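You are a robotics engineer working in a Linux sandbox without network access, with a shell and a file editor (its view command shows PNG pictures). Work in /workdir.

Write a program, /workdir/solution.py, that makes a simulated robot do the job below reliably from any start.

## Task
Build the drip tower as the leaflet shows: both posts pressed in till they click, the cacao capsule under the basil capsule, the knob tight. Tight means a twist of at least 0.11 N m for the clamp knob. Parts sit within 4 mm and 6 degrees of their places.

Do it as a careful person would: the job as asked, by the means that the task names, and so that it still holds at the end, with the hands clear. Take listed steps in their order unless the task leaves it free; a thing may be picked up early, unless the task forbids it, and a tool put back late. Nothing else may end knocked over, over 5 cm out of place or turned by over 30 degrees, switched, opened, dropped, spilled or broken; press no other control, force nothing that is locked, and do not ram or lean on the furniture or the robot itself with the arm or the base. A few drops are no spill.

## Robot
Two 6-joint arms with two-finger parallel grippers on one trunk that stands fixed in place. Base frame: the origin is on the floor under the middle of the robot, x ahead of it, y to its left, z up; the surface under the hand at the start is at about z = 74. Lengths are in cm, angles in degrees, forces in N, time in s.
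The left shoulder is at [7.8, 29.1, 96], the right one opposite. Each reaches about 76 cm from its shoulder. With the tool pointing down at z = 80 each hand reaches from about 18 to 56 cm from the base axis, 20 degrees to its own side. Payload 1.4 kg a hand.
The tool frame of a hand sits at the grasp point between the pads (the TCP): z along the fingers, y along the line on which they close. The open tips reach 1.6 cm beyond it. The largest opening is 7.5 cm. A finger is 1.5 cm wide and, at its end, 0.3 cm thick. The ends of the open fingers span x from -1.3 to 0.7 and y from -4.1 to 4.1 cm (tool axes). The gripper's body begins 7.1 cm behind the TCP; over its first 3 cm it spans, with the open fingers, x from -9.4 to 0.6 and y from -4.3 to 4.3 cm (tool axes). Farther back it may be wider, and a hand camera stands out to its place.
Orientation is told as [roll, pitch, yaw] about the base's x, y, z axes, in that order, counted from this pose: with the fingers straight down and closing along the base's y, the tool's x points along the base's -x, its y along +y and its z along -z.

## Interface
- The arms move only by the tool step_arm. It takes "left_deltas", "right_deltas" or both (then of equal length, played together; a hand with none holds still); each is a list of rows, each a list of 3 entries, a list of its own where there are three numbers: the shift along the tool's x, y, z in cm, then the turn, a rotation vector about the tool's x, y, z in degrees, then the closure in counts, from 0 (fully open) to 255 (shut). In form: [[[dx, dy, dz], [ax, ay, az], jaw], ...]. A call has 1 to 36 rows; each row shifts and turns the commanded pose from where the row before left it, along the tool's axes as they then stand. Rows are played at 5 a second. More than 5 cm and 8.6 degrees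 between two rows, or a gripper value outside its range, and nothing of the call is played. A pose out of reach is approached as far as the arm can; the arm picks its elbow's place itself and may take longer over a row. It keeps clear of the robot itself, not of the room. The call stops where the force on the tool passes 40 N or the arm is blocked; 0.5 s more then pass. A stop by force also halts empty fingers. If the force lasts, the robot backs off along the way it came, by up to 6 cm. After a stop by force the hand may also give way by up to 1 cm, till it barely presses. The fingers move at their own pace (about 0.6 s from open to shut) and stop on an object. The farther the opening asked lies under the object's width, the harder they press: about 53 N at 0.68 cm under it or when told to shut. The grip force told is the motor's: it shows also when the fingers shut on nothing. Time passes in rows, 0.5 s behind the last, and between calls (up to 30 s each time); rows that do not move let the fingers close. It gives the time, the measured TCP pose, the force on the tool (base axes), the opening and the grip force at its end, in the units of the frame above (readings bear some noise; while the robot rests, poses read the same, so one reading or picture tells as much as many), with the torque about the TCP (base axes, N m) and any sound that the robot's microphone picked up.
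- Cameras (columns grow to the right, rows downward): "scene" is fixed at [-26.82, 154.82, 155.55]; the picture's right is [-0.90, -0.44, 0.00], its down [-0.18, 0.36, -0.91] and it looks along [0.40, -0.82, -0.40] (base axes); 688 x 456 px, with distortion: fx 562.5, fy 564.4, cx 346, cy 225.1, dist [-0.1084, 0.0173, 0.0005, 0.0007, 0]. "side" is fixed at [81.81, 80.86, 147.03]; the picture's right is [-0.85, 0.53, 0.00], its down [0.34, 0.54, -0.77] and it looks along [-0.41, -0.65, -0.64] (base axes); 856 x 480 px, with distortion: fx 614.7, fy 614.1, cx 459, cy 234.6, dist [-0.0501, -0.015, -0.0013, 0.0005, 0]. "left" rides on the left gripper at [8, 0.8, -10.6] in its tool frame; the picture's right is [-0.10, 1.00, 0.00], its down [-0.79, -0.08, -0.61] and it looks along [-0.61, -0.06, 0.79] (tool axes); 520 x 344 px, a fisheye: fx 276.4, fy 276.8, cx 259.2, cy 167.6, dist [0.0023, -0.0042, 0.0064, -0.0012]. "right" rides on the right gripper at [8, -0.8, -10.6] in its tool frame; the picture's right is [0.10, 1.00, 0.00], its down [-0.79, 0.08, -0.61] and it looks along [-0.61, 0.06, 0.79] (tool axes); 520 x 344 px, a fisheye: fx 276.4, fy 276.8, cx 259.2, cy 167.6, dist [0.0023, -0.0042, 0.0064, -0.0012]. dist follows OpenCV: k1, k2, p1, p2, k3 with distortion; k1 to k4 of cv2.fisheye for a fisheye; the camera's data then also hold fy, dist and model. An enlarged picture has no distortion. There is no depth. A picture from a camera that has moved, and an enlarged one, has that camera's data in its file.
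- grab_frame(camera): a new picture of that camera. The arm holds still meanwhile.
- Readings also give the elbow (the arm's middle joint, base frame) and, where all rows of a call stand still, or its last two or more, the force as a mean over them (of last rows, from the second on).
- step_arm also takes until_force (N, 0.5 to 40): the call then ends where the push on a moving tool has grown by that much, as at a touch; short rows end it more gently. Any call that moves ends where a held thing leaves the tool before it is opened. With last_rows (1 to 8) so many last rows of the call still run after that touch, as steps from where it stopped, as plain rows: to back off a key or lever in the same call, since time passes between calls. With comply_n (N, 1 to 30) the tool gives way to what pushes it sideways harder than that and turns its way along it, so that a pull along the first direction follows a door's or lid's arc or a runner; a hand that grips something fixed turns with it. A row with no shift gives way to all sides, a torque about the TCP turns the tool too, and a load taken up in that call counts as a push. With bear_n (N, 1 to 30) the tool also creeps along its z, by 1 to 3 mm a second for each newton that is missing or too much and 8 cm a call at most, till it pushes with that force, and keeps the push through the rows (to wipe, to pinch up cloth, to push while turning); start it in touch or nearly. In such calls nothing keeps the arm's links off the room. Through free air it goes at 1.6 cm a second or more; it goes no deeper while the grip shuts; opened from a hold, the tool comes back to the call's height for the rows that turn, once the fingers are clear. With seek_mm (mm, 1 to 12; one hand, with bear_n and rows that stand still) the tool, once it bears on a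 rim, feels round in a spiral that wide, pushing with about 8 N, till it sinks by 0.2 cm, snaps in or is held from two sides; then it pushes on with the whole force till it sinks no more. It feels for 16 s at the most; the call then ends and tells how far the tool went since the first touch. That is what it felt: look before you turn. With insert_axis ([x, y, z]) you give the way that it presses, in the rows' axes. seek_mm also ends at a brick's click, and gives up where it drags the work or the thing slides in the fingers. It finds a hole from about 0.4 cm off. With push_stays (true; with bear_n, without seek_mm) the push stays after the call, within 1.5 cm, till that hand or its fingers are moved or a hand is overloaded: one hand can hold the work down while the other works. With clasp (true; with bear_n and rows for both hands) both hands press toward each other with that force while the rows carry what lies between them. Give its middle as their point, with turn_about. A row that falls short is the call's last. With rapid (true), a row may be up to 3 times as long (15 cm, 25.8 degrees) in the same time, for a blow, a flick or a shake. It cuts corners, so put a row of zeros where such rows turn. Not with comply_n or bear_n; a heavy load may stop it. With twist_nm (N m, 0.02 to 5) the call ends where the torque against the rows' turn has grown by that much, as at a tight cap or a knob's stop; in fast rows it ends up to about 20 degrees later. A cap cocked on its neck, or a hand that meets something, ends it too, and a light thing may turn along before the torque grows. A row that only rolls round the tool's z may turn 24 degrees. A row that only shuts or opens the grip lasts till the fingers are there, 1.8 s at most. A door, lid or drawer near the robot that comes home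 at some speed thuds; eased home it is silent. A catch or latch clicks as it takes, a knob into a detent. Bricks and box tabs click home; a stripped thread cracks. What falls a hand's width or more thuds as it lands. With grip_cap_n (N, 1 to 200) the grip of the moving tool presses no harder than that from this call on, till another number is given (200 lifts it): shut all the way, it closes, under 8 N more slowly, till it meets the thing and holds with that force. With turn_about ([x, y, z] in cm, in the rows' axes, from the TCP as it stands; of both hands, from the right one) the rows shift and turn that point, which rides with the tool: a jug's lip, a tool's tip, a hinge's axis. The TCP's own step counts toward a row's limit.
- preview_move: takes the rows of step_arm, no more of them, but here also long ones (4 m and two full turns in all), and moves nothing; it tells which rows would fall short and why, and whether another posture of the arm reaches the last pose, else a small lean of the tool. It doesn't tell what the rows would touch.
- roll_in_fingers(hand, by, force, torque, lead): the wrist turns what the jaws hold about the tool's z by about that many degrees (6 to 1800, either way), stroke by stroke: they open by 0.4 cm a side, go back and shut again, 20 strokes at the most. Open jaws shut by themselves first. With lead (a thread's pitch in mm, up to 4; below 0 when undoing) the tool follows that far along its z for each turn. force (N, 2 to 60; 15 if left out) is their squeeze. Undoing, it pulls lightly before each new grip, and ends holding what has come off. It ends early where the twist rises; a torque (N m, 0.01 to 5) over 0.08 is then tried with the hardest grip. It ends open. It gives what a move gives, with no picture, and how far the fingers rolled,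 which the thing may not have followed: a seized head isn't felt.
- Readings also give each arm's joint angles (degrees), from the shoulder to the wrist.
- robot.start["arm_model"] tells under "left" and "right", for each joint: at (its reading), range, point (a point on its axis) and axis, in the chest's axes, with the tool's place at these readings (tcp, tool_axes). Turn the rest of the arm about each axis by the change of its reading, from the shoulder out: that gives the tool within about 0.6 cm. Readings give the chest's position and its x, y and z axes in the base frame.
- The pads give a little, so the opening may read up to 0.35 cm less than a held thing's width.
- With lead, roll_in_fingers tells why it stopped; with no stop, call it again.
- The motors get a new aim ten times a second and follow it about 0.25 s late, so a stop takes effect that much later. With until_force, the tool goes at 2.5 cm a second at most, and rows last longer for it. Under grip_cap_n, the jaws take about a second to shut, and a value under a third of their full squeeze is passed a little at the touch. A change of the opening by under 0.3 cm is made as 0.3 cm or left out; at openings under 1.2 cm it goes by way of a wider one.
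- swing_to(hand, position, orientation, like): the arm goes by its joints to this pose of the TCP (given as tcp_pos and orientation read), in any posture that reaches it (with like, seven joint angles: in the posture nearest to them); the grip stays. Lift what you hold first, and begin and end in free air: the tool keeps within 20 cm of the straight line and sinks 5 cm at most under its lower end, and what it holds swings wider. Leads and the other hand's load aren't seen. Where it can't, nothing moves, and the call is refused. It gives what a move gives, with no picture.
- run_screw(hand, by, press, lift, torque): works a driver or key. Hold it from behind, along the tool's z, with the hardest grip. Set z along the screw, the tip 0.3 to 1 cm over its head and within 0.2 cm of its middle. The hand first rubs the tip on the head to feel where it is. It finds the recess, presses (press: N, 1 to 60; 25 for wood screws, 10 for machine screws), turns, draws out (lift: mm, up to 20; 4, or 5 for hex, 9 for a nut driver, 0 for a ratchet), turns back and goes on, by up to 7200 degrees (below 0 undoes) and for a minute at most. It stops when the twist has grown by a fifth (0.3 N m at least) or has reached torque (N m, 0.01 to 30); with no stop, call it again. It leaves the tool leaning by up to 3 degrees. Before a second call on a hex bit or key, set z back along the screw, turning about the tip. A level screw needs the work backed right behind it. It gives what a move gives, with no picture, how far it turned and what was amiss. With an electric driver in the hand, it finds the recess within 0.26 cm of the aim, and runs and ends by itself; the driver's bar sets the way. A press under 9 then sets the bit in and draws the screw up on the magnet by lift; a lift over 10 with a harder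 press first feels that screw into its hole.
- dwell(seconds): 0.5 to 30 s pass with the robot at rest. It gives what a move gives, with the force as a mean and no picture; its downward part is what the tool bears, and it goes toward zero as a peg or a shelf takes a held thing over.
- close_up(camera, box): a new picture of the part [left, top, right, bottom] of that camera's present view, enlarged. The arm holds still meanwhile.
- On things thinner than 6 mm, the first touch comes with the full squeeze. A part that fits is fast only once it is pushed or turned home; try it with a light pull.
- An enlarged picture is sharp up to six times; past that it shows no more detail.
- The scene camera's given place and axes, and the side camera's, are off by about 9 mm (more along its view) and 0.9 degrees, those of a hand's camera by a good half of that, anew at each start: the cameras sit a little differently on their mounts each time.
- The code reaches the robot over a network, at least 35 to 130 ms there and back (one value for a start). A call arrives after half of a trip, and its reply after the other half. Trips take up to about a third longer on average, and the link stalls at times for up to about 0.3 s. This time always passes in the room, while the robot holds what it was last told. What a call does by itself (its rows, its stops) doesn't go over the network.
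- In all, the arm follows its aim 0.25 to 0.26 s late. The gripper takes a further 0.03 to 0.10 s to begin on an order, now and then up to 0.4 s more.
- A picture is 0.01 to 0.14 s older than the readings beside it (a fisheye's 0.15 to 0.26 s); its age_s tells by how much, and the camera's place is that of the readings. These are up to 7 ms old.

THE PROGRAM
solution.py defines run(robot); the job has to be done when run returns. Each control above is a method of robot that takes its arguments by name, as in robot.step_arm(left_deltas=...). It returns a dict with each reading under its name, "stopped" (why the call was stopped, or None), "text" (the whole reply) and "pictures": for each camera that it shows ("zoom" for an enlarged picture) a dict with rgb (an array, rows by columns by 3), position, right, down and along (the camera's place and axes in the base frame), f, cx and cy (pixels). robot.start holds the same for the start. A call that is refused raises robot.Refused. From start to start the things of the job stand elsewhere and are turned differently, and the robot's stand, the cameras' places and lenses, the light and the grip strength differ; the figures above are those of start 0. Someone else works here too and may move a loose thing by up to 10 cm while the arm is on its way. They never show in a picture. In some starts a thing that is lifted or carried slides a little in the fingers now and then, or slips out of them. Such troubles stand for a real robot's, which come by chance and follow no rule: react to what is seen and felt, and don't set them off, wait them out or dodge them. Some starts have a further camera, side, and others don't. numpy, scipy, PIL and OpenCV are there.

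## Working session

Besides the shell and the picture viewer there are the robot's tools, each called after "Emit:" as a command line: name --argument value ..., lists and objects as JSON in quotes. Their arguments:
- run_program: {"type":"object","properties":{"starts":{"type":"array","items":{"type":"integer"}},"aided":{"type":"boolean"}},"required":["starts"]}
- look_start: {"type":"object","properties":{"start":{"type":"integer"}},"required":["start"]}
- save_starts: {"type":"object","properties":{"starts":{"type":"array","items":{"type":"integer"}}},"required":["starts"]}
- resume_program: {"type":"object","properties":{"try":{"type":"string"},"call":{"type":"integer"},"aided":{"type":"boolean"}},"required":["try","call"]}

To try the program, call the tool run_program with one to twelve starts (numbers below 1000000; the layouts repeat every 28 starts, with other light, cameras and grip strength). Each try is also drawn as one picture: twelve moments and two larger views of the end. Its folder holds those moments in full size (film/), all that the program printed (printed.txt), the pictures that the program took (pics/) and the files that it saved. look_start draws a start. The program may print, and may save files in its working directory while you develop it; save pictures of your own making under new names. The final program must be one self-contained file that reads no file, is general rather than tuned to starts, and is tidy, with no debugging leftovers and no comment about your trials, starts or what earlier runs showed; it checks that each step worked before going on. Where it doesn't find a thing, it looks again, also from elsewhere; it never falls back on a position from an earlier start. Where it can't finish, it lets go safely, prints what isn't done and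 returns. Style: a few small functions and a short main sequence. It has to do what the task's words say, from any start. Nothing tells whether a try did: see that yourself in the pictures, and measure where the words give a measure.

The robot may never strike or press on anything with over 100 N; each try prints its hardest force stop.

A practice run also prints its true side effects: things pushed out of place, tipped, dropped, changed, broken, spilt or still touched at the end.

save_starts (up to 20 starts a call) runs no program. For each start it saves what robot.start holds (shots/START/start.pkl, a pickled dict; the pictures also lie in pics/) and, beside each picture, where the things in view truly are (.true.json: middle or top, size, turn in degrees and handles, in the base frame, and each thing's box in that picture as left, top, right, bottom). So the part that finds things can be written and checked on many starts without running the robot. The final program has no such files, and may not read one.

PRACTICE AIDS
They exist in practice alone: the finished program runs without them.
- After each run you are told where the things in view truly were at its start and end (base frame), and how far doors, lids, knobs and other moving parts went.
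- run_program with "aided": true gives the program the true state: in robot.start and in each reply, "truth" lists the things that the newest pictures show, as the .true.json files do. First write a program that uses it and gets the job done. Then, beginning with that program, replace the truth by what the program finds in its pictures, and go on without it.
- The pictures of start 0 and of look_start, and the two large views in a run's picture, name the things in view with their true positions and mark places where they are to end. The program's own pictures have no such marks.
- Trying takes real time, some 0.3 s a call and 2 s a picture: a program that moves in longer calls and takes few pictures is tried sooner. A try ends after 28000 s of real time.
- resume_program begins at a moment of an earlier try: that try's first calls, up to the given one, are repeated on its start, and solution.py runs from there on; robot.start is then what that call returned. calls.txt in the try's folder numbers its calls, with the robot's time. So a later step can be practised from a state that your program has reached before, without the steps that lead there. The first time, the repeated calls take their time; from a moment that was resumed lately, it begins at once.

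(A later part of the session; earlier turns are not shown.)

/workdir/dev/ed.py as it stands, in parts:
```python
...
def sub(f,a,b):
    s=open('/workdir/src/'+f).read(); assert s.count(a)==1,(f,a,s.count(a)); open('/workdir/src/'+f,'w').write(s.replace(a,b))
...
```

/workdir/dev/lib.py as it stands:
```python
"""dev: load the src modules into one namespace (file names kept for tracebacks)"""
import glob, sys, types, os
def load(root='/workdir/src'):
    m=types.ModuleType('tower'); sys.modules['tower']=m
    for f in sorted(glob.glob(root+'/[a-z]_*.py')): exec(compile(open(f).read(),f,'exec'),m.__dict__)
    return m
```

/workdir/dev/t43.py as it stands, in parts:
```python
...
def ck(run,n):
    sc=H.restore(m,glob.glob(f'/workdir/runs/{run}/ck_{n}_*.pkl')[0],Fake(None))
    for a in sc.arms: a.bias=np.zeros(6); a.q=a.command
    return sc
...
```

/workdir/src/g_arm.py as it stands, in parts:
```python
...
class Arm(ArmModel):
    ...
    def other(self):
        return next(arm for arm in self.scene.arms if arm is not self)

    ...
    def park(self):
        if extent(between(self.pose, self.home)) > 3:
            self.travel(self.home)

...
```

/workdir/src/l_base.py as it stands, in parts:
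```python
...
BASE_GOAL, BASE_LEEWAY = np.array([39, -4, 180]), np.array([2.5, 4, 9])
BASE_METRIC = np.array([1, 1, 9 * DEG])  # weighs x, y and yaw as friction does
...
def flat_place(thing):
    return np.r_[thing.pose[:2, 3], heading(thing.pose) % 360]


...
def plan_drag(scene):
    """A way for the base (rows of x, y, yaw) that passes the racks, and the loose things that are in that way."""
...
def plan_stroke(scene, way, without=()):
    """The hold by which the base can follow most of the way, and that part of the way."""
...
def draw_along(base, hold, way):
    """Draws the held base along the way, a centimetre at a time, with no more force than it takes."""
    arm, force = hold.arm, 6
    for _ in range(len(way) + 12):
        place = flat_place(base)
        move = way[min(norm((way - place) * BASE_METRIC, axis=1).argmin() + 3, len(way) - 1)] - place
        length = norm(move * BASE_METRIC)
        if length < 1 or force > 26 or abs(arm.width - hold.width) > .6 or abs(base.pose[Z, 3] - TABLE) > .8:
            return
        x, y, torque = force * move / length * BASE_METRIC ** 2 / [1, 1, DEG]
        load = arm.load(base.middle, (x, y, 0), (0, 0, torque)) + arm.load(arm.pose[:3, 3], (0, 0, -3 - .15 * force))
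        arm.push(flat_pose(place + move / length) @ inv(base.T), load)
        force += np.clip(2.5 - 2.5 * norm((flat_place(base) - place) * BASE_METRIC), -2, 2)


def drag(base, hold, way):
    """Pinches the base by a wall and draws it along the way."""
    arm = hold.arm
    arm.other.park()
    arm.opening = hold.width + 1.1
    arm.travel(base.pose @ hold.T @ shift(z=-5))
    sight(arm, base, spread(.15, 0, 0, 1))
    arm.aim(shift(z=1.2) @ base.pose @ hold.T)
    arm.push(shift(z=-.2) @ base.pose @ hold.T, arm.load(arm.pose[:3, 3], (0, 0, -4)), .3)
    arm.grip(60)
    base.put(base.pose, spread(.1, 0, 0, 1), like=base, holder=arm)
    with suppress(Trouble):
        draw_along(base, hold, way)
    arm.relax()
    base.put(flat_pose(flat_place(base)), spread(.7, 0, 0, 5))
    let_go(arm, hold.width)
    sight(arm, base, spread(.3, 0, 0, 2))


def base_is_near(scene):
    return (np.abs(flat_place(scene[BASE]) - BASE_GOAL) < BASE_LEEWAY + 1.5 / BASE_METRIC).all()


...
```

```bash
cd /workdir/dev; ls ../runs/032_start3 | head -30; cat t43.py | head -40; cat t42.py | head -40
```

```text
calls.pkl
calls.txt
ck_128_216.7.pkl
ck_143_240.8.pkl
ck_159_266.8.pkl
ck_174_290.7.pkl
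ck_190_317.1.pkl
ck_205_341.1.pkl
ck_220_365.4.pkl
ck_236_392.5.pkl
ck_251_417.5.pkl
ck_266_441.7.pkl
ck_281_466.7.pkl
ck_296_490.7.pkl
ck_311_514.8.pkl
ck_326_539.1.pkl
ck_341_563.9.pkl
ck_356_588.5.pkl
ck_371_612.7.pkl
ck_386_637.8.pkl
ck_401_662.0.pkl
ck_416_686.5.pkl
ck_431_710.5.pkl
ck_446_734.9.pkl
ck_461_758.5.pkl
ck_476_783.0.pkl
ck_491_807.3.pkl
ck_506_831.3.pkl
ck_521_855.5.pkl
ck_536_879.7.pkl
from dry import *
import harness as H
def ck(run,n):
    sc=H.restore(m,glob.glob(f'/workdir/runs/{run}/ck_{n}_*.pkl')[0],Fake(None))
    for a in sc.arms: a.bias=np.zeros(6); a.q=a.command
    return sc
if __name__=='__main__':
    sc=ck('030_start3',636); th=sc[SHORT_POST]; print(th.pose.round(2))
    ways=ways_to_take(sc,th,GRIPS[th.name][1],sc.furniture([th])); print([(w.arm.name[0],round(180-lean(w.T)),round(w.cost,1)) for w in ways])
    R=rest_places(sc,th,[]); print(len(R))
    for i,P in enumerate(R):
        g=plan_transfer(sc,th,ways,P)
        if g: print(i,P[:3,3].round(),P[:3,2].round(1),round(g.cost,1))
        if i>120: break
from dry import *
import harness as H
for run,ck in [a.split(':') for a in sys.argv[1:]]:
    sc=H.restore(m,glob.glob(f'/workdir/runs/{run}/ck_{ck}_*.pkl')[0],Fake(None)); out.clear(); t=time.time()
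    for a in sc.arms: a.bias=np.zeros(6); a.q=a.command
    try: m.build(sc); m.withdraw(sc)
    except Trouble as e: out.append('FAIL '+str(e))
    print(run,ck,f'{time.time()-t:.0f}s',*out,flush=True)
```

```bash
cd /workdir/dev; export OMP_NUM_THREADS=1 OPENBLAS_NUM_THREADS=1; cat > t60.py <<'EOF'
from t43 import *
np.set_printoptions(precision=2,suppress=True,linewidth=150)
for n in (128,143,159):
    sc=ck('032_start3',n); b=sc[BASE]
    print(flat_place(b))
    way,bl=plan_drag(sc); print(way[[0,3,6,9,12,15,19]],bl)
    hold,w=plan_stroke(sc,way); print(hold.arm.name,hold.width,hold.T[:3,3]); print(w)
EOF
python t60.py
```

```text
[ 39.39   0.06 198.66]
[[ 39.39   0.06 198.66]
 [ 39.86  -0.3  200.34]
 [ 40.32  -0.67 202.02]
 [ 40.78  -1.03 203.7 ]
 [ 40.43  -0.85 197.24]
 [ 40.08  -0.66 190.79]
 [ 39.61  -0.41 182.19]] []
right 2.8 [3.72 4.4  3.95]
[[ 39.39   0.06 198.66]
 [ 40.06  -0.46 201.07]
 [ 40.72  -0.98 203.49]
 [ 40.51  -0.89 198.68]
 [ 40.21  -0.73 193.18]
 [ 39.91  -0.57 187.69]
 [ 39.61  -0.41 182.19]]
[ 39.42  -0.01 198.68]
[[ 39.42  -0.01 198.68]
 [ 39.88  -0.36 200.36]
 [ 40.34  -0.7  202.03]
 [ 40.8   -1.05 203.71]
 [ 40.45  -0.86 197.25]
 [ 40.09  -0.67 190.8 ]
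 [ 39.61  -0.41 182.19]] []
right 2.8 [3.72 4.4  3.95]
[[ 39.42  -0.01 198.68]
 [ 40.09  -0.52 201.13]
 [ 40.76  -1.02 203.57]
 [ 40.52  -0.9  198.56]
 [ 40.22  -0.74 193.11]
 [ 39.91  -0.58 187.65]
 [ 39.61  -0.41 182.19]]
[ 39.43  -0.01 198.67]
[[ 39.43  -0.01 198.67]
 [ 39.89  -0.36 200.34]
 [ 40.35  -0.7  202.02]
 [ 40.81  -1.05 203.7 ]
 [ 40.45  -0.86 197.25]
 [ 40.09  -0.67 190.8 ]
 [ 39.61  -0.41 182.19]] []
right 2.8 [3.72 4.4  3.95]
[[ 39.43  -0.01 198.67]
 [ 40.1   -0.52 201.11]
 [ 40.77  -1.02 203.56]
 [ 40.52  -0.9  198.55]
 [ 40.22  -0.74 193.1 ]
 [ 39.92  -0.58 187.65]
 [ 39.61  -0.41 182.19]]
```

```bash
cd /workdir; cat src/f_scene.py; cat src/m_build.py
```

```text
# ---------------------------------------------------------------- the scene: what is where, and what is in the way

TRUNK = Shape().solid(corners(26, 88, 79, 3.5), corners(26, 88, 86, 3.5)).solid(corners(18, 70, 86, 2), corners(18, 70, 100, 2))
TABLE_TOP = Shape().solid(corners(300, 300, TABLE - 9), corners(300, 300, TABLE - 1))
CAMERA_BOOM = Shape().solid(corners(3, 3.6, -10.4, 8.3), corners(3, 3.6, -13.6, 8.3)).solid(
    corners(7, 1.4, -11.6, 3.5), corners(7, 1.4, -13, 3.5))
LIMBS = [Shape().solid(ring(3.8, -3, count=8), ring(3.8, length + 3, count=8)) for length in (UPPER_ARM, FOREARM)]
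LIMBS += [Shape().solid(corners(10.5, 6, 2, -2.3), corners(10.5, 6, WRIST_LINK + 3, -2.3))]
FOREARM_BALLS = np.array([[0, 0, z, 4.2] for z in np.linspace(3, FOREARM, 5)])
MOTOR_BALL = np.array([[-4.9, 0, WRIST_LINK, 4.1]])
SEEN = .55


class View:
    """A picture from one arm's camera, with the postures of both arms at that moment."""

    def __init__(self, arm, picture, arms):
        self.arm, self.picture, self.postures = arm, picture, [(a, a.q, a.width) for a in arms]
        self.q, self.width = arm.q, arm.width

    @property
    def camera(self):
        return self.arm.frames(self.q)[6] @ self.arm.mount.T

    @cached_property
    def free(self):
        """A mask of the pixels that neither the hand nor the picture's border spoils."""
        mask = self.picture.mask(gripper_shape(round(self.width, 1)).solids[:-1], inv(self.arm.mount.T))
        mask[int(self.picture.pixels(np.array([0, .5, 1]))[Y]):] = 0
        return mask

    def __enter__(self):
        self.now = [(arm, arm.q, arm.width) for arm, _, _ in self.postures]
        self.restore(self.postures)

    def __exit__(self, *_):
        self.restore(self.now)

    @staticmethod
    def restore(postures):
        for arm, q, arm.width in postures:
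            arm.set_joints(q)


class Scene:
    def __init__(self):
        self.belief, self.arms, self.at_rest = Belief(), [], True
        self.built, self.tried, self.clicked, self.lost = [], [], False, None
        self.things = {name: Thing(self.belief, name, shape) for name, shape in SHAPES.items()}

    def __getitem__(self, name):
        return self.things[name]

    def note(self, reply, at_rest):
        self.at_rest, self.clicked = at_rest, self.clicked or bool(re.search('heard:.*(snap|click)', reply['text']))
        for arm in self.arms:
            arm.read(reply)

    def forget(self, thing):
        thing.put(thing.pose, np.zeros(6))
        thing.known, self.lost = False, thing

    def known(self, but=()):
        return [thing for thing in self.things.values() if thing.known and thing not in but]

    @property
    def tower(self):
        return [self[BASE], *self.built]

    def loose(self, but=()):
        """The parts that lie on the table by themselves."""
        return [thing for thing in self.known([*but, *self.tower]) if not thing.holder and thing.name not in RACKS
                and apply(thing.pose, thing.shape.skin)[:, Z].min() < TABLE + .3]

    def nests(self, thing, near=None):
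        """The thing's pose in its hole in a rack, if it has one and that is near the given pose."""
        poses = [self[rack].pose @ NESTS[rack][thing.name] for rack in RACKS if self[rack].known and thing.name in NESTS[rack]]
        return [P for P in poses if near is None or norm((P - near)[:3, 3]) < 1]

    @staticmethod
    def arm_shapes(arm):
        frames = arm.frames(arm.q)
        return [(gripper_shape(round(arm.width, 1)), arm.pose), (CAMERA_BOOM, arm.pose), *zip(LIMBS, frames[1:4])]

    def screens(self, arm, but=()):
        """All that may hide something from the arm's camera, with poses from that camera."""
        back = inv(arm.camera)
        screens = [(TABLE_TOP, back, 0)] + [(thing.shape, back @ thing.pose, .04) for thing in self.known(but)]
        for other in self.arms:
            shapes = self.arm_shapes(other)
            screens += [(shape, back @ T, .12) for shape, T in (shapes[:1] if other is arm else shapes)]
        return screens

    def furniture(self, but=()):
        """The things that no hand holds, and the robot's trunk, as shapes with poses."""
        return [(thing.shape, thing.pose) for thing in self.known(but) if not thing.holder] + [(TRUNK, np.eye(4))]

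    def obstacles(self, arm):
        """All that the arm must keep clear of."""
        load = [(thing.shape, thing.pose) for thing in self.known() if thing.holder is arm.other]
        return self.furniture() + self.arm_shapes(arm.other) + load

    def relative(self, arm, thing):
        """The thing's pose from the arm's camera, and the slopes of its error."""
        return inv(arm.camera) @ thing.pose, adjoint(inv(thing.pose)) @ (thing.slopes() - arm.camera_slopes())

    def fit(self, arm, picture, thing, thorough=False):
        """The thing's fit from where it is expected. A thorough one, if poor, is tried from all over its doubt."""
        T, J = self.relative(arm, thing)
        prior = J @ self.belief.cov @ J.T
        screens = self.screens(arm, [thing, self[GLASS]] if thing.name in CAPSULES else [thing])
        fits = [Fit(picture, thing.shape, T, prior, screens)]
        if thorough and fits[0].score < .75:
            offsets = 1.3 * arm.random.multivariate_normal(np.zeros(6), prior, 24, check_valid='ignore')
            fits += [Fit(picture, thing.shape, T @ twist(offset), prior / 3, screens) for offset in offsets]
        return max(fits, key=lambda fit: (fit.score + .04 * (fit is fits[0])) * (fit.count > .6 * fits[0].count))

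    def absorb(self, arm, thing, fit):
        def residual():
            T, J = self.relative(arm, thing)
            return between(T, fit.T) + fit.remainder(), J
        self.belief.update(residual, fit.noise())

    def watch(self, arm, picture, things, doubtful=()):
        """Corrects the estimate by the things that show where they are expected, the clearest first. Returns their fits."""
        fits = {thing: self.fit(arm, picture, thing, thing in doubtful) for thing in things}
        for rank, thing in enumerate(sorted(things, key=lambda thing: -fits[thing].score ** 4 * fits[thing].count)):
            if rank and fits[thing].count >= 10:
                fits[thing] = self.fit(arm, picture, thing, thing in doubtful)
            if fits[thing].score > SEEN + 2.5 / max(fits[thing].count, 1):
                self.absorb(arm, thing, fits[thing])
        return fits

    def watch_fingers(self, arm, picture):
        """Corrects the camera's place on the hand by the fingers' outline."""
        def relative():
            return inv(arm.mount.T), self.belief.slopes((arm.mount, -adjoint(arm.mount.T)))

        def residual():
            T, J = relative()
            return between(T, fit.T) + fit.remainder(), J
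        T, J = relative()
        fit = Fit(picture, gripper_shape(arm.width), T, J @ self.belief.cov @ J.T, [], self_hiding=False)
        if fit.score > .7:
            self.belief.update(residual, fit.noise() + np.diag(spread(.04, .04, .15, .15) ** 2))
        return fit.score > .7


def clearance(balls, obstacles, table=True):
    """For each row of balls (middle and radius), the least distance to the obstacles; at most 4 cm."""
    points, radii = balls[..., :3].reshape(-1, 3), balls[..., 3].ravel()
    gaps = np.minimum(points[:, Z] - TABLE if table else np.inf, radii + 4)
    for shape, T in obstacles:
        middle, radius = shape.bounds
        near = np.flatnonzero(np.square(points - apply(T, middle)).sum(1) < np.square(radius + gaps))
        if len(near):
            local = apply(inv(T), points[near])
            gaps[near] = np.min([gaps[near]] + [solid.distance(local) for solid in shape.solids], 0)
    return (gaps - radii).reshape(balls.shape[:-1]).min(-1)


def carry(T, balls):
    """The balls moved to each of the poses T."""
    points = apply(T, balls[:, :3])
    return np.concatenate([points, np.broadcast_to(balls[:, 3:], points.shape[:-1] + (1,))], -1)


def as_balls(points):
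    return np.c_[points, np.zeros(len(points))]


# ---------------------------------------------------------------- building the tower

# x and z: the seat on the support; entry and release: how far over its seat the part begins to go in, and is let go
Step = namedtuple('Step', 'name support x z entry release')
LEAFLET = [
    Step(FLASK, BASE, RECESS_X, 2.4, .6, 0), Step(FUNNEL, FLASK, 0, 5.6, .9, 0),
    Step(LONG_POST, BASE, SOCKET_X, .94, 2.06, 0), Step(SMALL_ARM, LONG_POST, 0, 13.57, 1.62, 0),
    Step(SHORT_POST, LONG_POST, 0, 13.2, 2, 0), Step(GLASS, SMALL_ARM, ARM_REACH, -2.42, 2.5, 0),
    Step(FILTER, GLASS, 0, 1.3, 5.6, 0), Step(CACAO, FILTER, 0, .44, 6.8, 4.55), Step(BASIL, FILTER, 0, 2.58, 4.67, 2.4),
    Step(SPREADER, GLASS, 0, 6.3, 2.15, 0), Step(LARGE_ARM, SHORT_POST, 0, 10.35, 1.45, 0),
    Step(KNOB, SHORT_POST, 0, 11.94, 1.15, .7), Step(RESERVOIR, LARGE_ARM, ARM_REACH, -2.22, 2.3, 0),
    Step(LID, RESERVOIR, 0, 6.8, .6, 0), Step(NEEDLE, LID, 0, -4.8, 6.4, 0)]
UNFASTENED = {LONG_POST: .9, SHORT_POST: .9, KNOB: .9}  # how high these may stand till they are pressed or screwed home
HOVER = .45
SUPPORTS = {step.name: step.support for step in LEAFLET}
ROUND_PLAY, POST_PLAY, ARM_PLAY = spread(.05, .02, .25, 0), spread(.02, .02, .3, .5), spread(.03, .03, 1, 1.5)
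PLAYS = {BASE: spread(.05, 0, 0, .3), LONG_POST: POST_PLAY, SHORT_POST: POST_PLAY, SMALL_ARM: ARM_PLAY, LARGE_ARM: ARM_PLAY}


def stack(name):
    """The part and all that bears it, down to the base."""
    return [name] + (stack(SUPPORTS[name]) if name in SUPPORTS else [])


def jostle(scene, names, much=1):
    """Each of these parts of the tower may have shifted in its seat, along with all that it bears."""
    for name in names:
        load = [part for part in scene.tower if name in stack(part.name)]
        scene.belief.shake(load, scene[name].pose, much * PLAYS.get(name, ROUND_PLAY))


def seat(scene, step):
    """Where the part belongs: on its support, and turned as the base is."""
    support = scene[step.support]
    if support.shape.symmetry > 4:
        return support.pose @ turn(Z, heading(scene[BASE].pose) - heading(support.pose)) @ shift(step.x, 0, step.z)
    turns = support.pose @ alike(support.shape)
    return turns[np.abs(wrap(heading(turns) - heading(scene[BASE].pose))).argmin()] @ shift(step.x, 0, step.z)


def mouth(scene, step):
    return (seat(scene, step) @ shift(z=step.entry))[:3, 3]


def in_seat(scene, step, high=0):
    thing = scene[step.name]
    miss = inv(seat(scene, step)) @ thing.pose
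    turned = thing.shape.symmetry < 24 and abs(wrap(heading(miss), 360 / thing.shape.symmetry)) > 6
    return norm(miss[:2, 3]) < .4 and abs(miss[Z, 3]) < .35 + high and lean(miss) < 6 and not turned


def stands_in_seat(scene, step):
    """Whether the part is in its seat, but for being pressed or screwed home."""
    return in_seat(scene, step, UNFASTENED.get(step.name, 0))


def look_from_both_sides(scene, step, point, thorough=False):
    """Returns whether the part showed, and whether its support did or else the parts that hide the support."""
    part, support = scene[step.name], scene[step.support]
    looks = [look(arm, point, 5, [support, part], thorough) for arm in scene.arms]
    seen = {thing for fits in looks for thing in fits if is_seen(thing, fits[thing])}
    covered = all(fits[support].count < 25 for fits in looks) and not seen.isdisjoint(scene.built)
    return part in seen, support in seen or covered


def line_up(arm, step, spin):
    """Brings the held part right over its seat, by looking from both sides."""
    scene, thing, doubt = arm.scene, arm.held, SLIP
    for attempt in range(5):
        thing.shake(doubt)
        jostle(scene, stack(step.support), doubt[0] / SLIP[0])
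        seen = look_from_both_sides(scene, step, mouth(scene, step) + [0, 0, 1], bool(doubt[0] > SLIP[0]))
        if not all(seen) and doubt[0] > SLIP[0]:
            raise Lost(scene[step.support] if seen[0] else thing)
        doubt = SLIP / 6 if all(seen) else 4 * SLIP
        P = seat(scene, step) @ shift(z=step.entry + HOVER) @ spin
        miss = between(thing.pose, P)
        if all(seen) and attempt and norm(miss[:2]) < .08 and norm(miss[3:]) < 1.5 * DEG:
            return
        if all(seen):
            arm.drop_to(P @ inv(thing.T), thing.T[:3, 3])


def insert(arm, step):
    """Sets the held part into its seat; where it catches on the rim, lifts it and lines it up anew."""
    scene, thing = arm.scene, arm.held
    rise = max(rise_from(scene, thing, seat(scene, step)) + .5, step.entry + 1.5)
    spin = best_turn(arm, thing, seat(scene, step) @ shift(z=step.release), rise - step.release)
    arm.travel(seat(scene, step) @ shift(z=rise) @ spin @ inv(thing.T))
    arm.aim(seat(scene, step) @ shift(z=step.entry + 1.2) @ spin @ inv(thing.T), .5)
    point = mouth(scene, step)
    arm.other.opening = FULL_OPENING
    arm.other.travel(viewpoint(arm.other, point, [thing, scene[step.support]], [point - arm.camera[:3, 3]]))
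    is_post = thing.shape.symmetry == 4
    for _ in range(4):
        line_up(arm, step, spin)
        P = seat(scene, step) @ shift(z=step.release) @ spin
        if lower(arm, P, P[:3, Z], 12 if is_post else 6, 0 if step.name in CAPSULES else 3) < (1.1 if is_post else .4):
            return
        arm.slide(P @ shift(z=step.entry + 1.2 - step.release) @ inv(thing.T), .5)
    raise Trouble(f'the {thing.name} does not go in')


def shows_at_seat(scene, step, P):
    """Looks for the part at about P; if it does not show in its seat, also from other places."""
    thing, support, sights = scene[step.name], scene[step.support], []
    place, doubt = inv(support.pose) @ P, spread(.1, .2, 1.5, 1.5) / (1 + (step.name in CAPSULES))
    for attempt in (1, 2, 3):
        jostle(scene, stack(step.support), attempt)
        thing.put(support.pose @ place, attempt * doubt, like=support)
        if look_from_both_sides(scene, step, thing.middle)[0] and (attempt == 3 or stands_in_seat(scene, step)):
            return True
        for arm in scene.arms if attempt < 3 else ():
            sights.append(thing.middle - arm.camera[:3, 3])
            with suppress(Trouble):
                arm.travel(viewpoint(arm, thing.middle, [thing], sights, tilt=15))
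    scene.forget(thing)
    return False


def carry_to_seat(scene, step):
    """Sets the part into its seat, or first moves it to where it can be taken in the right way."""
    thing = scene[step.name]
    ways = ways_to_take(scene, thing, GRIPS[step.name][1], scene.furniture([thing]))
    P = seat(scene, step)
    grasp = plan_transfer(scene, thing, ways, P @ shift(z=step.release))
    if not ways and norm((thing.pose - P)[:3, 3]) < 1.5:
        raise Lost(thing)
    if not grasp or burden(scene, thing):
        return set_aside(scene, thing)
    take(thing, grasp)
    insert(grasp.arm, step)
    let_go(grasp.arm, grasp.width)
    if not shows_at_seat(scene, step, seat(scene, step) if step.name in CAPSULES else thing.pose):
        raise Lost(thing)


def press_home(scene, step):
    """Takes the post that stands in its socket, squares it with the base and presses it, ever harder, till it clicks."""
    post = scene[step.name]
    ways = ways_to_take(scene, post, GRIPS[step.name][1], scene.furniture([post]))
    if not ways:
        raise Trouble(f'the {post.name} cannot be reached')
    grasp, arm = ways[0], ways[0].arm
    reach_for(post, grasp)
    close_on(post, grasp, 60)
    arm.relax()
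    for force in range(6, 40, 3):
        if not scene.clicked:
            askew = wrap(heading(arm.pose @ inv(grasp.T)) - heading(scene[BASE].pose), 90)
            T = post.pose @ turn(Z, -askew) @ inv(post.pose) @ arm.pose
            arm.push(T, arm.load(post.middle, -force * post.pose[:3, Z]), .5)
    let_go(arm, grasp.width)
    sight(arm, post, spread(.1, .2, 1, 1))
    if not scene.clicked:
        raise Trouble(f'the {post.name} does not click')


KNOB_HOLD = shift(z=1.14) @ pinch(45)
KNOB_WIDTH, KNOB_PITCH, KNOB_SQUEEZE, KNOB_TWIST = 3, .125, 40, .22


def widest_swing(scene, knob):
    """The arm that can swing farthest round the knob, and the ends of that swing as turns of KNOB_HOLD."""
    angles, swings = np.arange(-150, 151, 2) - heading(knob.pose), []
    for arm in scene.arms:
        q = arm.joints_for(knob.pose @ turn(Z, angles) @ KNOB_HOLD)
        usable = joint_room(q) > 8
        usable[usable] = clearance(arm.balls(q[usable], opening_for(KNOB_WIDTH)), scene.furniture([knob])) > .3
        swings.append((arm, angles[usable]))
    arm, angles = max(swings, key=lambda swing: len(swing[1]))
    if len(angles) < 15:
        raise Trouble('the knob cannot be reached')
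    return arm, angles[0], angles[-1]


def swing(arm, knob, start, end, press=0, **options):
    """Swings the hand round the knob. Returns the turn at which it got to, and whether the twist stopped it."""
    q = arm.reach(knob.pose @ turn(Z, start + (end - start) * eased(abs(end - start) / 6)) @ KNOB_HOLD)
    try:
        arm.play(q + arm.load(knob.middle, (0, 0, -press), q=q), **options)
    except Stopped as stop:
        if 'torque' not in str(stop):
            raise
        return end + wrap(heading(inv(knob.pose) @ arm.pose @ inv(KNOB_HOLD)) - end), True
    return end, False


def screw_tight(scene, step):
    """Turns the knob down its stud, stroke by stroke, till it resists three strokes running."""
    knob, resisted = scene[KNOB], 0
    arm, low, high = widest_swing(scene, knob)
    angle = (low + high) / 2
    grasp = Grasp(0, arm, turn(Z, angle) @ KNOB_HOLD, KNOB_WIDTH)
    reach_for(knob, grasp)
    for _ in range(int(3600 / (high - low))):
        start, _ = swing(arm, knob, angle, (low + high) / 2 if resisted else high)
        close_on(knob, grasp, KNOB_SQUEEZE)
        angle, stopped = swing(arm, knob, start, low, 3, twist_nm=KNOB_TWIST)
        arm.relax()
        arm.set_opening(opening_for(KNOB_WIDTH))
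        gap = (inv(seat(scene, step)) @ knob.pose)[Z, 3]
        knob.T = knob.T @ shift(z=-np.clip(gap, 0, KNOB_PITCH * (start - angle) / 360))
        resisted = resisted + 1 if stopped else 0
        if resisted == 3:
            break
    swing(arm, knob, angle, (low + high) / 2)
    let_go(arm, KNOB_WIDTH)
    sight(arm, knob, spread(.05, .3, 1, 1))
    if resisted < 3:
        raise Trouble('the knob does not get tight')
```

```bash
cd /workdir/dev; W=230 ./lg 032_start8 2>&1 | tail -90; cat ../runs/032_start8/printed.txt | tail -20
```

```text
1080 look left arm:.92/81 rese:.76/112 knob:.78/11 post:.97/24 arm:.94/17
1081 look right arm:.97/71 rese:.73/75 spre:.84/42
1083 drop [.23 -.27 .08] x 2 -> [.03 .01 .07]
1085 look left arm:.89/81 rese:.81/107 knob:.73/16 post:.96/30 arm:.80/15
1086 look right arm:.97/70 rese:.70/76 spre:.86/32
1087 drop [.15 .07 .03] x 1 -> [.03 .05 -.04]
1089 look left arm:.94/79 rese:.78/107 knob:.83/16 post:1.01/25 arm:.88/13
1090 look right arm:.98/63 rese:.73/75 spre:.84/32
1093 drop [-.06 -.12 -.02] x 3 -> [-.01 -.03 -.02]
1095 look left arm:.94/78 rese:.79/108 knob:.82/14 post:1.02/24 arm:.88/13
1096 look right arm:.96/65 rese:.71/79 spre:.83/32
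1103 push [.17 -.03 .26 -.2 .57 -.12] F [-.5, -.4, .9] w 5.68 z 103.57 foot [36.6 -4.6 96.37] lean .7
1103 lowered to .06 [.04 -.02] true [36.9, -4.4, 100.0] yaw-97.0 tilt1 z[96.3, 103.8]
1103 let_go left 5.72
1108 look left arm:.93/89 rese:.80/90 spre:.85/27 knob:.77/22 post:.99/25 arm:.88/35
1109 look right arm:.96/68 rese:.76/89 spre:.94/12
1109 seated rum reservoir True [.06 -.02 .02] lean .5 yaw 119.7 z 96.34 true [36.9, -4.3, 100.0] yaw-96.0 tilt0 z[96.3, 103.7]
1110 advance rum reservoir
1110 advance reservoir lid
1110 take reservoir lid right tilt35 cost2.5
1114 look right lid:.85/89
1117 look right lid:.89/84
1123 look right lid:.88/69 rack:.76/50
1123 held w 5.54 f 16.1 [.03 .03 .16 .04 .18 -.11]
1123 insert right reservoir lid
1126 line_up right reservoir lid
1128 look left rese:.88/81 lid:.94/55 arm:.92/67
1129 look right rese:.80/79 lid:.82/69 knob:.73/38 post:1.01/22 arm:.88/79
1130 drop [.17 -.08 -.38] x 1 -> [.02 .05 -.05]
1132 look left rese:.87/70 lid:.96/57 arm:.89/70
1133 look right rese:.82/70 lid:.85/69 knob:.78/38 post:1.01/22 arm:.89/79
1134 drop [.1 .04 -.05] x 1 -> [-.01 .02 .04]
1136 look left rese:.90/69 lid:.97/57 arm:.90/70
1137 look right rese:.81/74 lid:.83/69 knob:.73/37 post:1.01/21 arm:.88/79
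1142 push [.16 .06 .22 .1 .49 .2] F [-3.0, -2.7, -1.5] w 5.54 z 105.39 foot [36.53 -4.69 103.17] lean .5
1142 lowered to .03 [.06 -.02] true [37.0, -4.3, 103.9] yaw153.0 tilt1 z[103.1, 104.8]
1142 let_go right 5.70
1147 look left rese:.86/80 lid:.93/67 arm:.92/79
1148 look right rese:.85/64 lid:.90/73 knob:.73/35 post:1.01/22 arm:.85/84
1148 seated reservoir lid True [-.03 -.02 .02] lean .3 yaw -179.8 z 103.14 true [37.0, -4.3, 103.9] yaw153.0 tilt0 z[103.1, 104.7]
1149 advance reservoir lid
1149 advance valve needle
1149 take valve needle right tilt40 cost3.5
1153 look right need:.96/37 rack:1.01/34
1156 look right need:.98/37 rack:.99/37
1162 look right need:.99/53 rack:1.00/25
1162 held w 1.68 f 15.9 [.05 -.02 -.21 1.07 -.74 -.12]
1162 insert right valve needle
1163 DROPPED valve needle [56.56 -25.88 90.64]
1165 lies [[63.5, -29.4, 78.2], 113, 26.0]
1165 !! Stopped injected drop
1165 clear_hands
1167 let_go right .03
1170 advance valve needle
1170 search valve needle
1170 search_round valve needle
1185 missing [] leaning [('valve needle', 179)]
1186 advance valve needle
1186 set_aside valve needle
1186 !! Trouble the valve needle cannot be taken from where it is
1186 clear_hands
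1188 advance valve needle
1188 set_aside valve needle
1188 !! Trouble the valve needle cannot be taken from where it is
1188 clear_hands
1190 advance valve needle
1190 set_aside valve needle
1190 !! Trouble the valve needle cannot be taken from where it is
1190 clear_hands
1192 advance valve needle
1192 set_aside valve needle
1192 !! Trouble the valve needle cannot be taken from where it is
1192 clear_hands
1194 advance valve needle
1194 set_aside valve needle
1194 !! Trouble the valve needle cannot be taken from where it is
1194 clear_hands
1196 advance valve needle
1196 set_aside valve needle
1196 !! Trouble the valve needle cannot be taken from where it is
1196 clear_hands
1198 advance valve needle
1198 set_aside valve needle
1198 !! Trouble the valve needle cannot be taken from where it is
1198 clear_hands
1200 advance valve needle
1200 set_aside valve needle
1200 !! Trouble the valve needle cannot be taken from where it is
1200 clear_hands
1203 Traceback (most recent call last):
small flask: the small ring arm is not where it was
stem filter: injected drop
basil capsule: stopped in row 7 (right hand): the held thing left the tool; the commanded pose is now the measured one
large ring arm: stopped in row 1 (right hand): the held thing left the tool; the commanded pose is now the measured one
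valve needle: injected drop
valve needle: the valve needle cannot be taken from where it is
valve needle: the valve needle cannot be taken from where it is
valve needle: the valve needle cannot be taken from where it is
valve needle: the valve needle cannot be taken from where it is
valve needle: the valve needle cannot be taken from where it is
valve needle: the valve needle cannot be taken from where it is
valve needle: the valve needle cannot be taken from where it is
valve needle: the valve needle cannot be taken from where it is
ended: Trouble('the valve needle could not be built in')
14 built; calls 1203 wall 2722 cpu 169 MB 532
```

```bash
cd /workdir/dev; export OMP_NUM_THREADS=1 OPENBLAS_NUM_THREADS=1; cat > e70.py <<'EOF'
from ed import *
sub('l_base.py','''        move = way[min(norm((way - place) * BASE_METRIC, axis=1).argmin() + 3, len(way) - 1)] - place
''','''        gaps = norm((way - place) * BASE_METRIC, axis=1)
        move = next((way[i] for i in range(gaps.argmin(), len(way)) if gaps[i] > 2.5), way[-1]) - place
''')
sub('l_base.py','''    return (np.abs(flat_place(scene[BASE]) - BASE_GOAL) < BASE_LEEWAY + 1.5 / BASE_METRIC).all()
''','''    """Whether the base stands near enough to its goal; less is asked of one that has resisted many strokes."""
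    slack = np.clip(scene.strokes / 4, 1.5, 3)
    return (np.abs(flat_place(scene[BASE]) - BASE_GOAL) < BASE_LEEWAY + slack / BASE_METRIC).all()
''')
sub('l_base.py','''    arm = hold.arm
    arm.other.park()
''','''    arm = hold.arm
    arm.scene.strokes += 1
    arm.other.park()
''')
sub('f_scene.py','''        self.built, self.tried, self.clicked, self.lost = [], [], False, None
''','''        self.built, self.tried, self.clicked, self.lost, self.strokes = [], [], False, None, 0
''')
EOF
python e70.py; grep -n "def restore" -A22 harness.py; for r in ../runs/03[02]_start*; do echo $r $(grep -c " drag tower" $r/log.txt); done 2>/dev/null
```

```text
12:def restore(m,path,robot):
13-    sc=pickle.load(open(path,'rb'))
14-    for a in sc.arms: a.robot=robot
15-    for t in sc.things.values(): t.shape=m.SHAPES[t.name]; t.__dict__.setdefault('origin',None); t.__dict__.setdefault('hunch',(0,None))
16-    for a in sc.arms: a.__dict__.setdefault('sent',m.links(a.side,a.command)[6])
17-    for k,v in dict(tried=[],clicked=False,lost=None).items(): sc.__dict__.setdefault(k,v)
18-    return sc
19-def instrument(m,robot,S,out,checkpoints=True):
20-    def say(*a): print(f"{robot.n+S['n0']:4d}",' '*S['depth'],*a,file=out,flush=True); S['t']=robot.last.get('t',S['t'])
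21-    m.say=say
22-    def short(x):
23-        if isinstance(x,(m.Thing,m.Arm,m.Step)): return x.name
24-        if isinstance(x,m.Grasp): return f'{x.arm.name} tilt{180-m.lean(x.T):.0f} cost{x.cost:.1f}'
25-        if isinstance(x,float): return f'{x:.2f}'
26-        return ''
27-    def trace(owner,name,after=None,before=None,quiet=False):
28-        if not hasattr(owner,name): return
29-        f=getattr(owner,name)
30-        def w(*a,**k):
31-            if before: before(*a)
32-            if not quiet: say(name,*filter(None,map(short,a)))
33-            S['depth']+=1
34-            try: r=f(*a,**k)
../runs/030_start13 1
../runs/030_start15 39
../runs/030_start16 2
../runs/030_start17 2
../runs/030_start18 1
../runs/030_start3 1
../runs/030_start5 1
../runs/030_start6 1
../runs/030_start8 1
../runs/032_start10 4
../runs/032_start12 1
../runs/032_start145 1
../runs/032_start15 2
../runs/032_start16 2
../runs/032_start17 2
../runs/032_start3 40
../runs/032_start8 1
```

```bash
cd /workdir/dev; export OMP_NUM_THREADS=1 OPENBLAS_NUM_THREADS=1; sed -i 's/dict(tried=\[\],clicked=False,lost=None)/dict(tried=[],clicked=False,lost=None,strokes=0)/' harness.py; W=170 ./lg 030_start15 | grep -v "look" | head -90; W=170 ./lg 032_start10 0 260| grep -E "wanted|drag"
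```

```text
 0 survey_all
 94 missing [] leaning []
 94 advance small flask
 94 set_aside reservoir lid
 94 take reservoir lid left tilt15 cost1.0
 106 held w 5.7 f 16.2 [.02 .09 .27 -.48 -.15 -.15]
 106 put_down left
 114 push [.09 -.02 .27 .11 .11 -.05] F [-.5, -.1, 5.3] w 5.7 z 76.08 foot [37.02 19.02 74.02] lean .2
 114 lowered to .02 [.02 .02] true [36.1, 19.9, 74.8] yaw110.0 tilt0 z[74.0, 75.6]
 114 let_go left 5.70
 120 advance small flask
 120 drag tower base left tilt10 cost1.0
 125 push [-.02 .2 .34 -.61 -.06 .21] F [.1, -.7, 5.7] w 3.79 z 78.08 
 128 push [-.34 -.57 .12 -.27 -.42 -3.58] F [4.6, -1.0, .8] w 2.86 z 78.13 foot [52.3 .95 74.06] lean .5
 129 push [-.28 -.6 .06 -.28 -.56 -2.88] F [-3.1, 3.3, 2.5] w 2.86 z 78.08 foot [52.13 .94 73.99] lean .6
 130 push [-.25 -.65 .09 . -.14 -3.16] F [3.3, -.7, 2.9] w 2.86 z 78.11 foot [51.97 .86 74.08] lean .6
 131 push [-.16 -.47 .04 -.27 -.06 -2.26] F [-5.3, 3.9, 2.2] w 2.86 z 78.07 foot [51.64 .81 74.01] lean .1
 132 push [-.13 -.5 .12 -.53 -.14 -1.8] F [4.4, -1.3, .7] w 2.86 z 78.16 foot [51.35 .81 74.07] lean .2
 133 push [-.11 -.39 .08 -.9 -.3 -1.41] F [-2.1, 2.1, 2.0] w 2.86 z 78.12 foot [50.92 .84 73.98] lean .7
 134 push [-.14 -.39 .11 -1.55 -.23 -.8] F [-4.7, 1.2, 2.6] w 2.86 z 78.14 foot [50.47 .94 73.95] lean 1.4
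 135 push [-.02 -.35 .08 -1.93 -.46 -.84] F [-1.3, 2.0, 3.9] w 2.88 z 78.13 foot [49.94 .89 73.9] lean 1.8
 136 push [.11 -.15 .1 -1.96 -.54 -.48] F [.0, .6, 1.0] w 2.88 z 78.18 foot [49.27 .75 73.94] lean 1.9
 137 push [-.11 -.45 .11 -1.3 -.63 -.53] F [-3.4, .7, 2.0] w 2.9 z 78.14 foot [48.92 .96 73.94] lean 1.4
 138 push [.18 -.01 .07 -1.85 -.24 -.58] F [-3.0, 2.7, 2.5] w 2.9 z 78.16 foot [48.15 .65 73.95] lean 1.7
 139 push [-.06 -.39 .09 -1.39 -.5 -.3] F [-1.9, .8, 1.3] w 2.9 z 78.13 foot [47.75 .85 73.93] lean 1.4
 140 push [.07 -.11 .11 -1.68 -.69 -.21] F [4.5, -2.1, 1.7] w 2.91 z 78.19 foot [47.08 .76 73.95] lean 1.8
 141 push [.06 -.06 .11 -1.82 -.88 -.26] F [-2.2, 2.8, 2.3] w 2.91 z 78.18 foot [46.35 .64 73.92] lean 2.0
 142 push [.09 -.25 .11 -1.18 -.96 -.14] F [3.7, -1.9, 2.0] w 2.91 z 78.18 foot [45.88 .69 73.96] lean 1.5
 143 push [.06 .09 .15 -1.44 -.86 .12] F [5.2, -3.3, 2.2] w 2.91 z 78.23 foot [45.05 .49 73.99] lean 1.7
 144 push [.07 -.19 .14 -1.39 -.95 -.79] F [6.6, -3.1, 1.1] w 2.93 z 78.21 foot [44.49 .41 73.99] lean 1.6
 145 push [.02 -.19 .08 -1.15 -1.1 -.39] F [1.2, 1.4, 2.8] w 2.94 z 78.14 foot [43.89 .39 73.92] lean 1.5
 146 push [-.01 .1 .1 -1.53 -1.05 .14] F [.5, .8, 2.0] w 2.93 z 78.16 foot [43.04 .14 73.91] lean 1.9
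 147 push [.05 -.08 .12 -1.16 -.74 .01] F [2.6, -.8, 3.0] w 2.94 z 78.19 foot [42.42 .04 73.99] lean 1.4
 148 push [.03 .01 .08 -1.26 -1.06 .06] F [.0, -.4, 2.1] w 2.94 z 78.15 foot [41.69 -.14 73.91] lean 1.6
 149 push [.04 -.08 .09 -.82 -1.11 -.17] F [2.0, -.3, 2.8] w 2.96 z 78.16 foot [41.04 -.22 73.96] lean 1.4
 150 push [.03 -. .1 -.91 -1.18 .21] F [1.3, .2, 3.2] w 2.98 z 78.17 foot [40.32 -.37 73.95] lean 1.5
 151 push [.09 -.03 .14 -.99 -1.4 -.04] F [5.1, -3.6, 1.7] w 2.98 z 78.21 foot [39.7 -.52 73.98] lean 1.7
 152 let_go left 2.80
 157 base [39.77 -.74] 158 wanted [39.38 -.53 169.08] true [39.3, .2, 75.5] yaw159.0 tilt0 z[74.0, 77.0]
 158 advance small flask
 158 drag tower base left tilt10 cost1.0
 163 push [-.32 -.12 .35 .13 -.58 .04] F [-1.6, 1.1, 4.9] w 3.87 z 78.04 
 166 push [.74 -.2 -.13 -.18 1.07 -1.66] F [1.1, 1.5, 1.8] w 2.9 z 78.06 foot [39.83 -.62 74.07] lean 1.1
 167 push [.98 -.25 -.14 -.7 1.75 -3.27] F [7.4, -1.9, 1.4] w 2.9 z 78.11 foot [39.86 -.67 74.18] lean 1.8
 168 push [.94 -.34 -.17 -.69 1.76 -3.2] F [1.0, 1.1, 1.3] w 2.9 z 78.07 foot [39.88 -.58 74.15] lean 1.8
 169 push [.89 -.19 -.16 -.59 1.67 -3.16] F [1.7, 1.0, 1.3] w 2.9 z 78.06 foot [39.78 -.66 74.13] lean 1.7
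 170 push [.6 -.18 -.09 -.45 1.24 -1.85] F [3.5, -2.6, 3.2] w 2.9 z 78.07 foot [39.52 -.51 74.12] lean 1.3
 171 push [.45 -.34 -.03 -.28 .97 -1.33] F [2.4, -.7, 2.9] w 2.93 z 78.11 foot [39.84 -.38 74.12] lean 1.0
 172 let_go left 2.80
 177 base [39.43 -.67] 162 wanted [39.38 -.53 169.08] true [39.0, .3, 75.5] yaw163.0 tilt0 z[74.0, 77.0]
 178 advance small flask
 178 drag tower base left tilt10 cost1.0
 183 push [-.21 -.08 .37 .21 -.76 -.16] F [-1.1, .7, 6.6] w 3.92 z 78.08 
 186 push [.8 -.25 -.12 -.25 .74 -2.54] F [3.0, -1.9, 2.9] w 2.88 z 78.07 foot [39.42 -.45 74.06] lean .8
 187 push [.91 -.15 -.14 -.45 1.44 -3.47] F [2.4, 1.5, 2.5] w 2.88 z 78.09 foot [39.32 -.56 74.13] lean 1.5
 188 push [.96 -.15 -.12 -.39 1.75 -3.56] F [4.8, -1.7, 3.1] w 2.88 z 78.11 foot [39.33 -.57 74.17] lean 1.8
 189 push [.85 -.13 -.11 -.22 1.57 -2.97] F [1.0, .9, 1.1] w 2.88 z 78.10 foot [39.27 -.51 74.14] lean 1.6
 190 let_go left 2.80
 195 base [39.33 -.62] 163 wanted [39.38 -.53 169.08] true [38.9, .3, 75.5] yaw164.0 tilt0 z[74.0, 77.0]
 196 advance small flask
 196 drag tower base left tilt10 cost1.0
 201 push [-.2 -.12 .33 -.12 -.65 .03] F [-1.0, 1.9, 6.4] w 3.87 z 78.05 
 204 push [.74 -.14 -.14 -.63 1.2 -2.95] F [1.1, .0, 3.0] w 2.88 z 78.05 foot [39.23 -.55 74.09] lean 1.2
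 205 let_go left 2.80
 210 base [39.32 -.62] 163 wanted [39.38 -.53 169.08] true [38.9, .3, 75.5] yaw164.0 tilt0 z[74.0, 77.0]
 211 advance small flask
 211 drag tower base left tilt10 cost1.0
 216 push [-.19 -.1 .35 -.03 -.64 -.21] F [.7, -.2, 6.4] w 3.87 z 78.06 
 219 push [.73 -.06 -.11 -.42 1.25 -1.99] F [.2, 2.4, 2.2] w 2.9 z 78.07 foot [39.29 -.56 74.12] lean 1.3
 220 let_go left 2.80
 225 base [39.34 -.63] 163 wanted [39.38 -.53 169.08] true [38.9, .3, 75.5] yaw164.0 tilt0 z[74.0, 77.0]
 226 advance small flask
 226 drag tower base left tilt10 cost1.0
 231 push [-.31 -.1 .37 .35 -.66 -.14] F [.0, 1.2, 6.9] w 3.87 z 78.06 
 234 push [.77 -.15 -.13 -.32 1.15 -2.06] F [2.3, -.9, 3.4] w 2.9 z 78.07 foot [39.35 -.48 74.09] lean 1.2
 235 let_go left 2.80
 240 base [39.33 -.62] 163 wanted [39.38 -.53 169.08] true [38.9, .3, 75.5] yaw164.0 tilt0 z[74.0, 77.0]
 241 advance small flask
 241 drag tower base left tilt10 cost1.0
 246 push [-.22 -.17 .35 .15 -.48 -.16] F [-1.0, .4, 6.2] w 3.87 z 78.05 
 249 push [.76 -.19 -.12 -.4 1.41 -2.69] F [6.4, -3.7, 1.1] w 2.88 z 78.07 foot [39.31 -.47 74.12] lean 1.4
 250 let_go left 2.80
 255 base [39.34 -.61] 163 wanted [39.38 -.53 169.08] true [38.9, .3, 75.5] yaw164.0 tilt0 z[74.0, 77.0]
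 256 advance small flask
 256 drag tower base left tilt10 cost1.0
 261 push [-.14 -.14 .33 .08 -.47 .01] F [-.7, .2, 5.5] w 3.87 z 78.05 
 264 push [.76 -.21 -.12 -.31 .92 -2.89] F [3.0, -.6, 2.1] w 2.88 z 78.07 foot [39.27 -.45 74.07] lean 1.0
 265 let_go left 2.80
 270 base [39.34 -.62] 163 wanted [39.38 -.53 169.08] true [38.9, .3, 75.5] yaw164.0 tilt0 z[74.0, 77.0]
 271 advance small flask
 150 drag tower base right tilt40 cost5.4
 183 base [58.11 -.06] 38 wanted [51.84 -4.24 54.21] true [56.9, .1, 75.5] yaw38.0 tilt0 z[74.0, 77.0]
 184 drag tower base right tilt30 cost4.6
 224 base [49.32 -7.36] 57 wanted [48.84 -7.96 58.74] true [48.0, -7.1, 75.5] yaw57.0 tilt0 z[74.0, 77.0]
 225 drag tower base right tilt15 cost1.0
 260 base [42.75 -5.41] 134 wanted [42.53 -4.83 146.42] true [41.5, -5.2, 75.5] yaw134.0 tilt0 z[74.0, 77.0]
```

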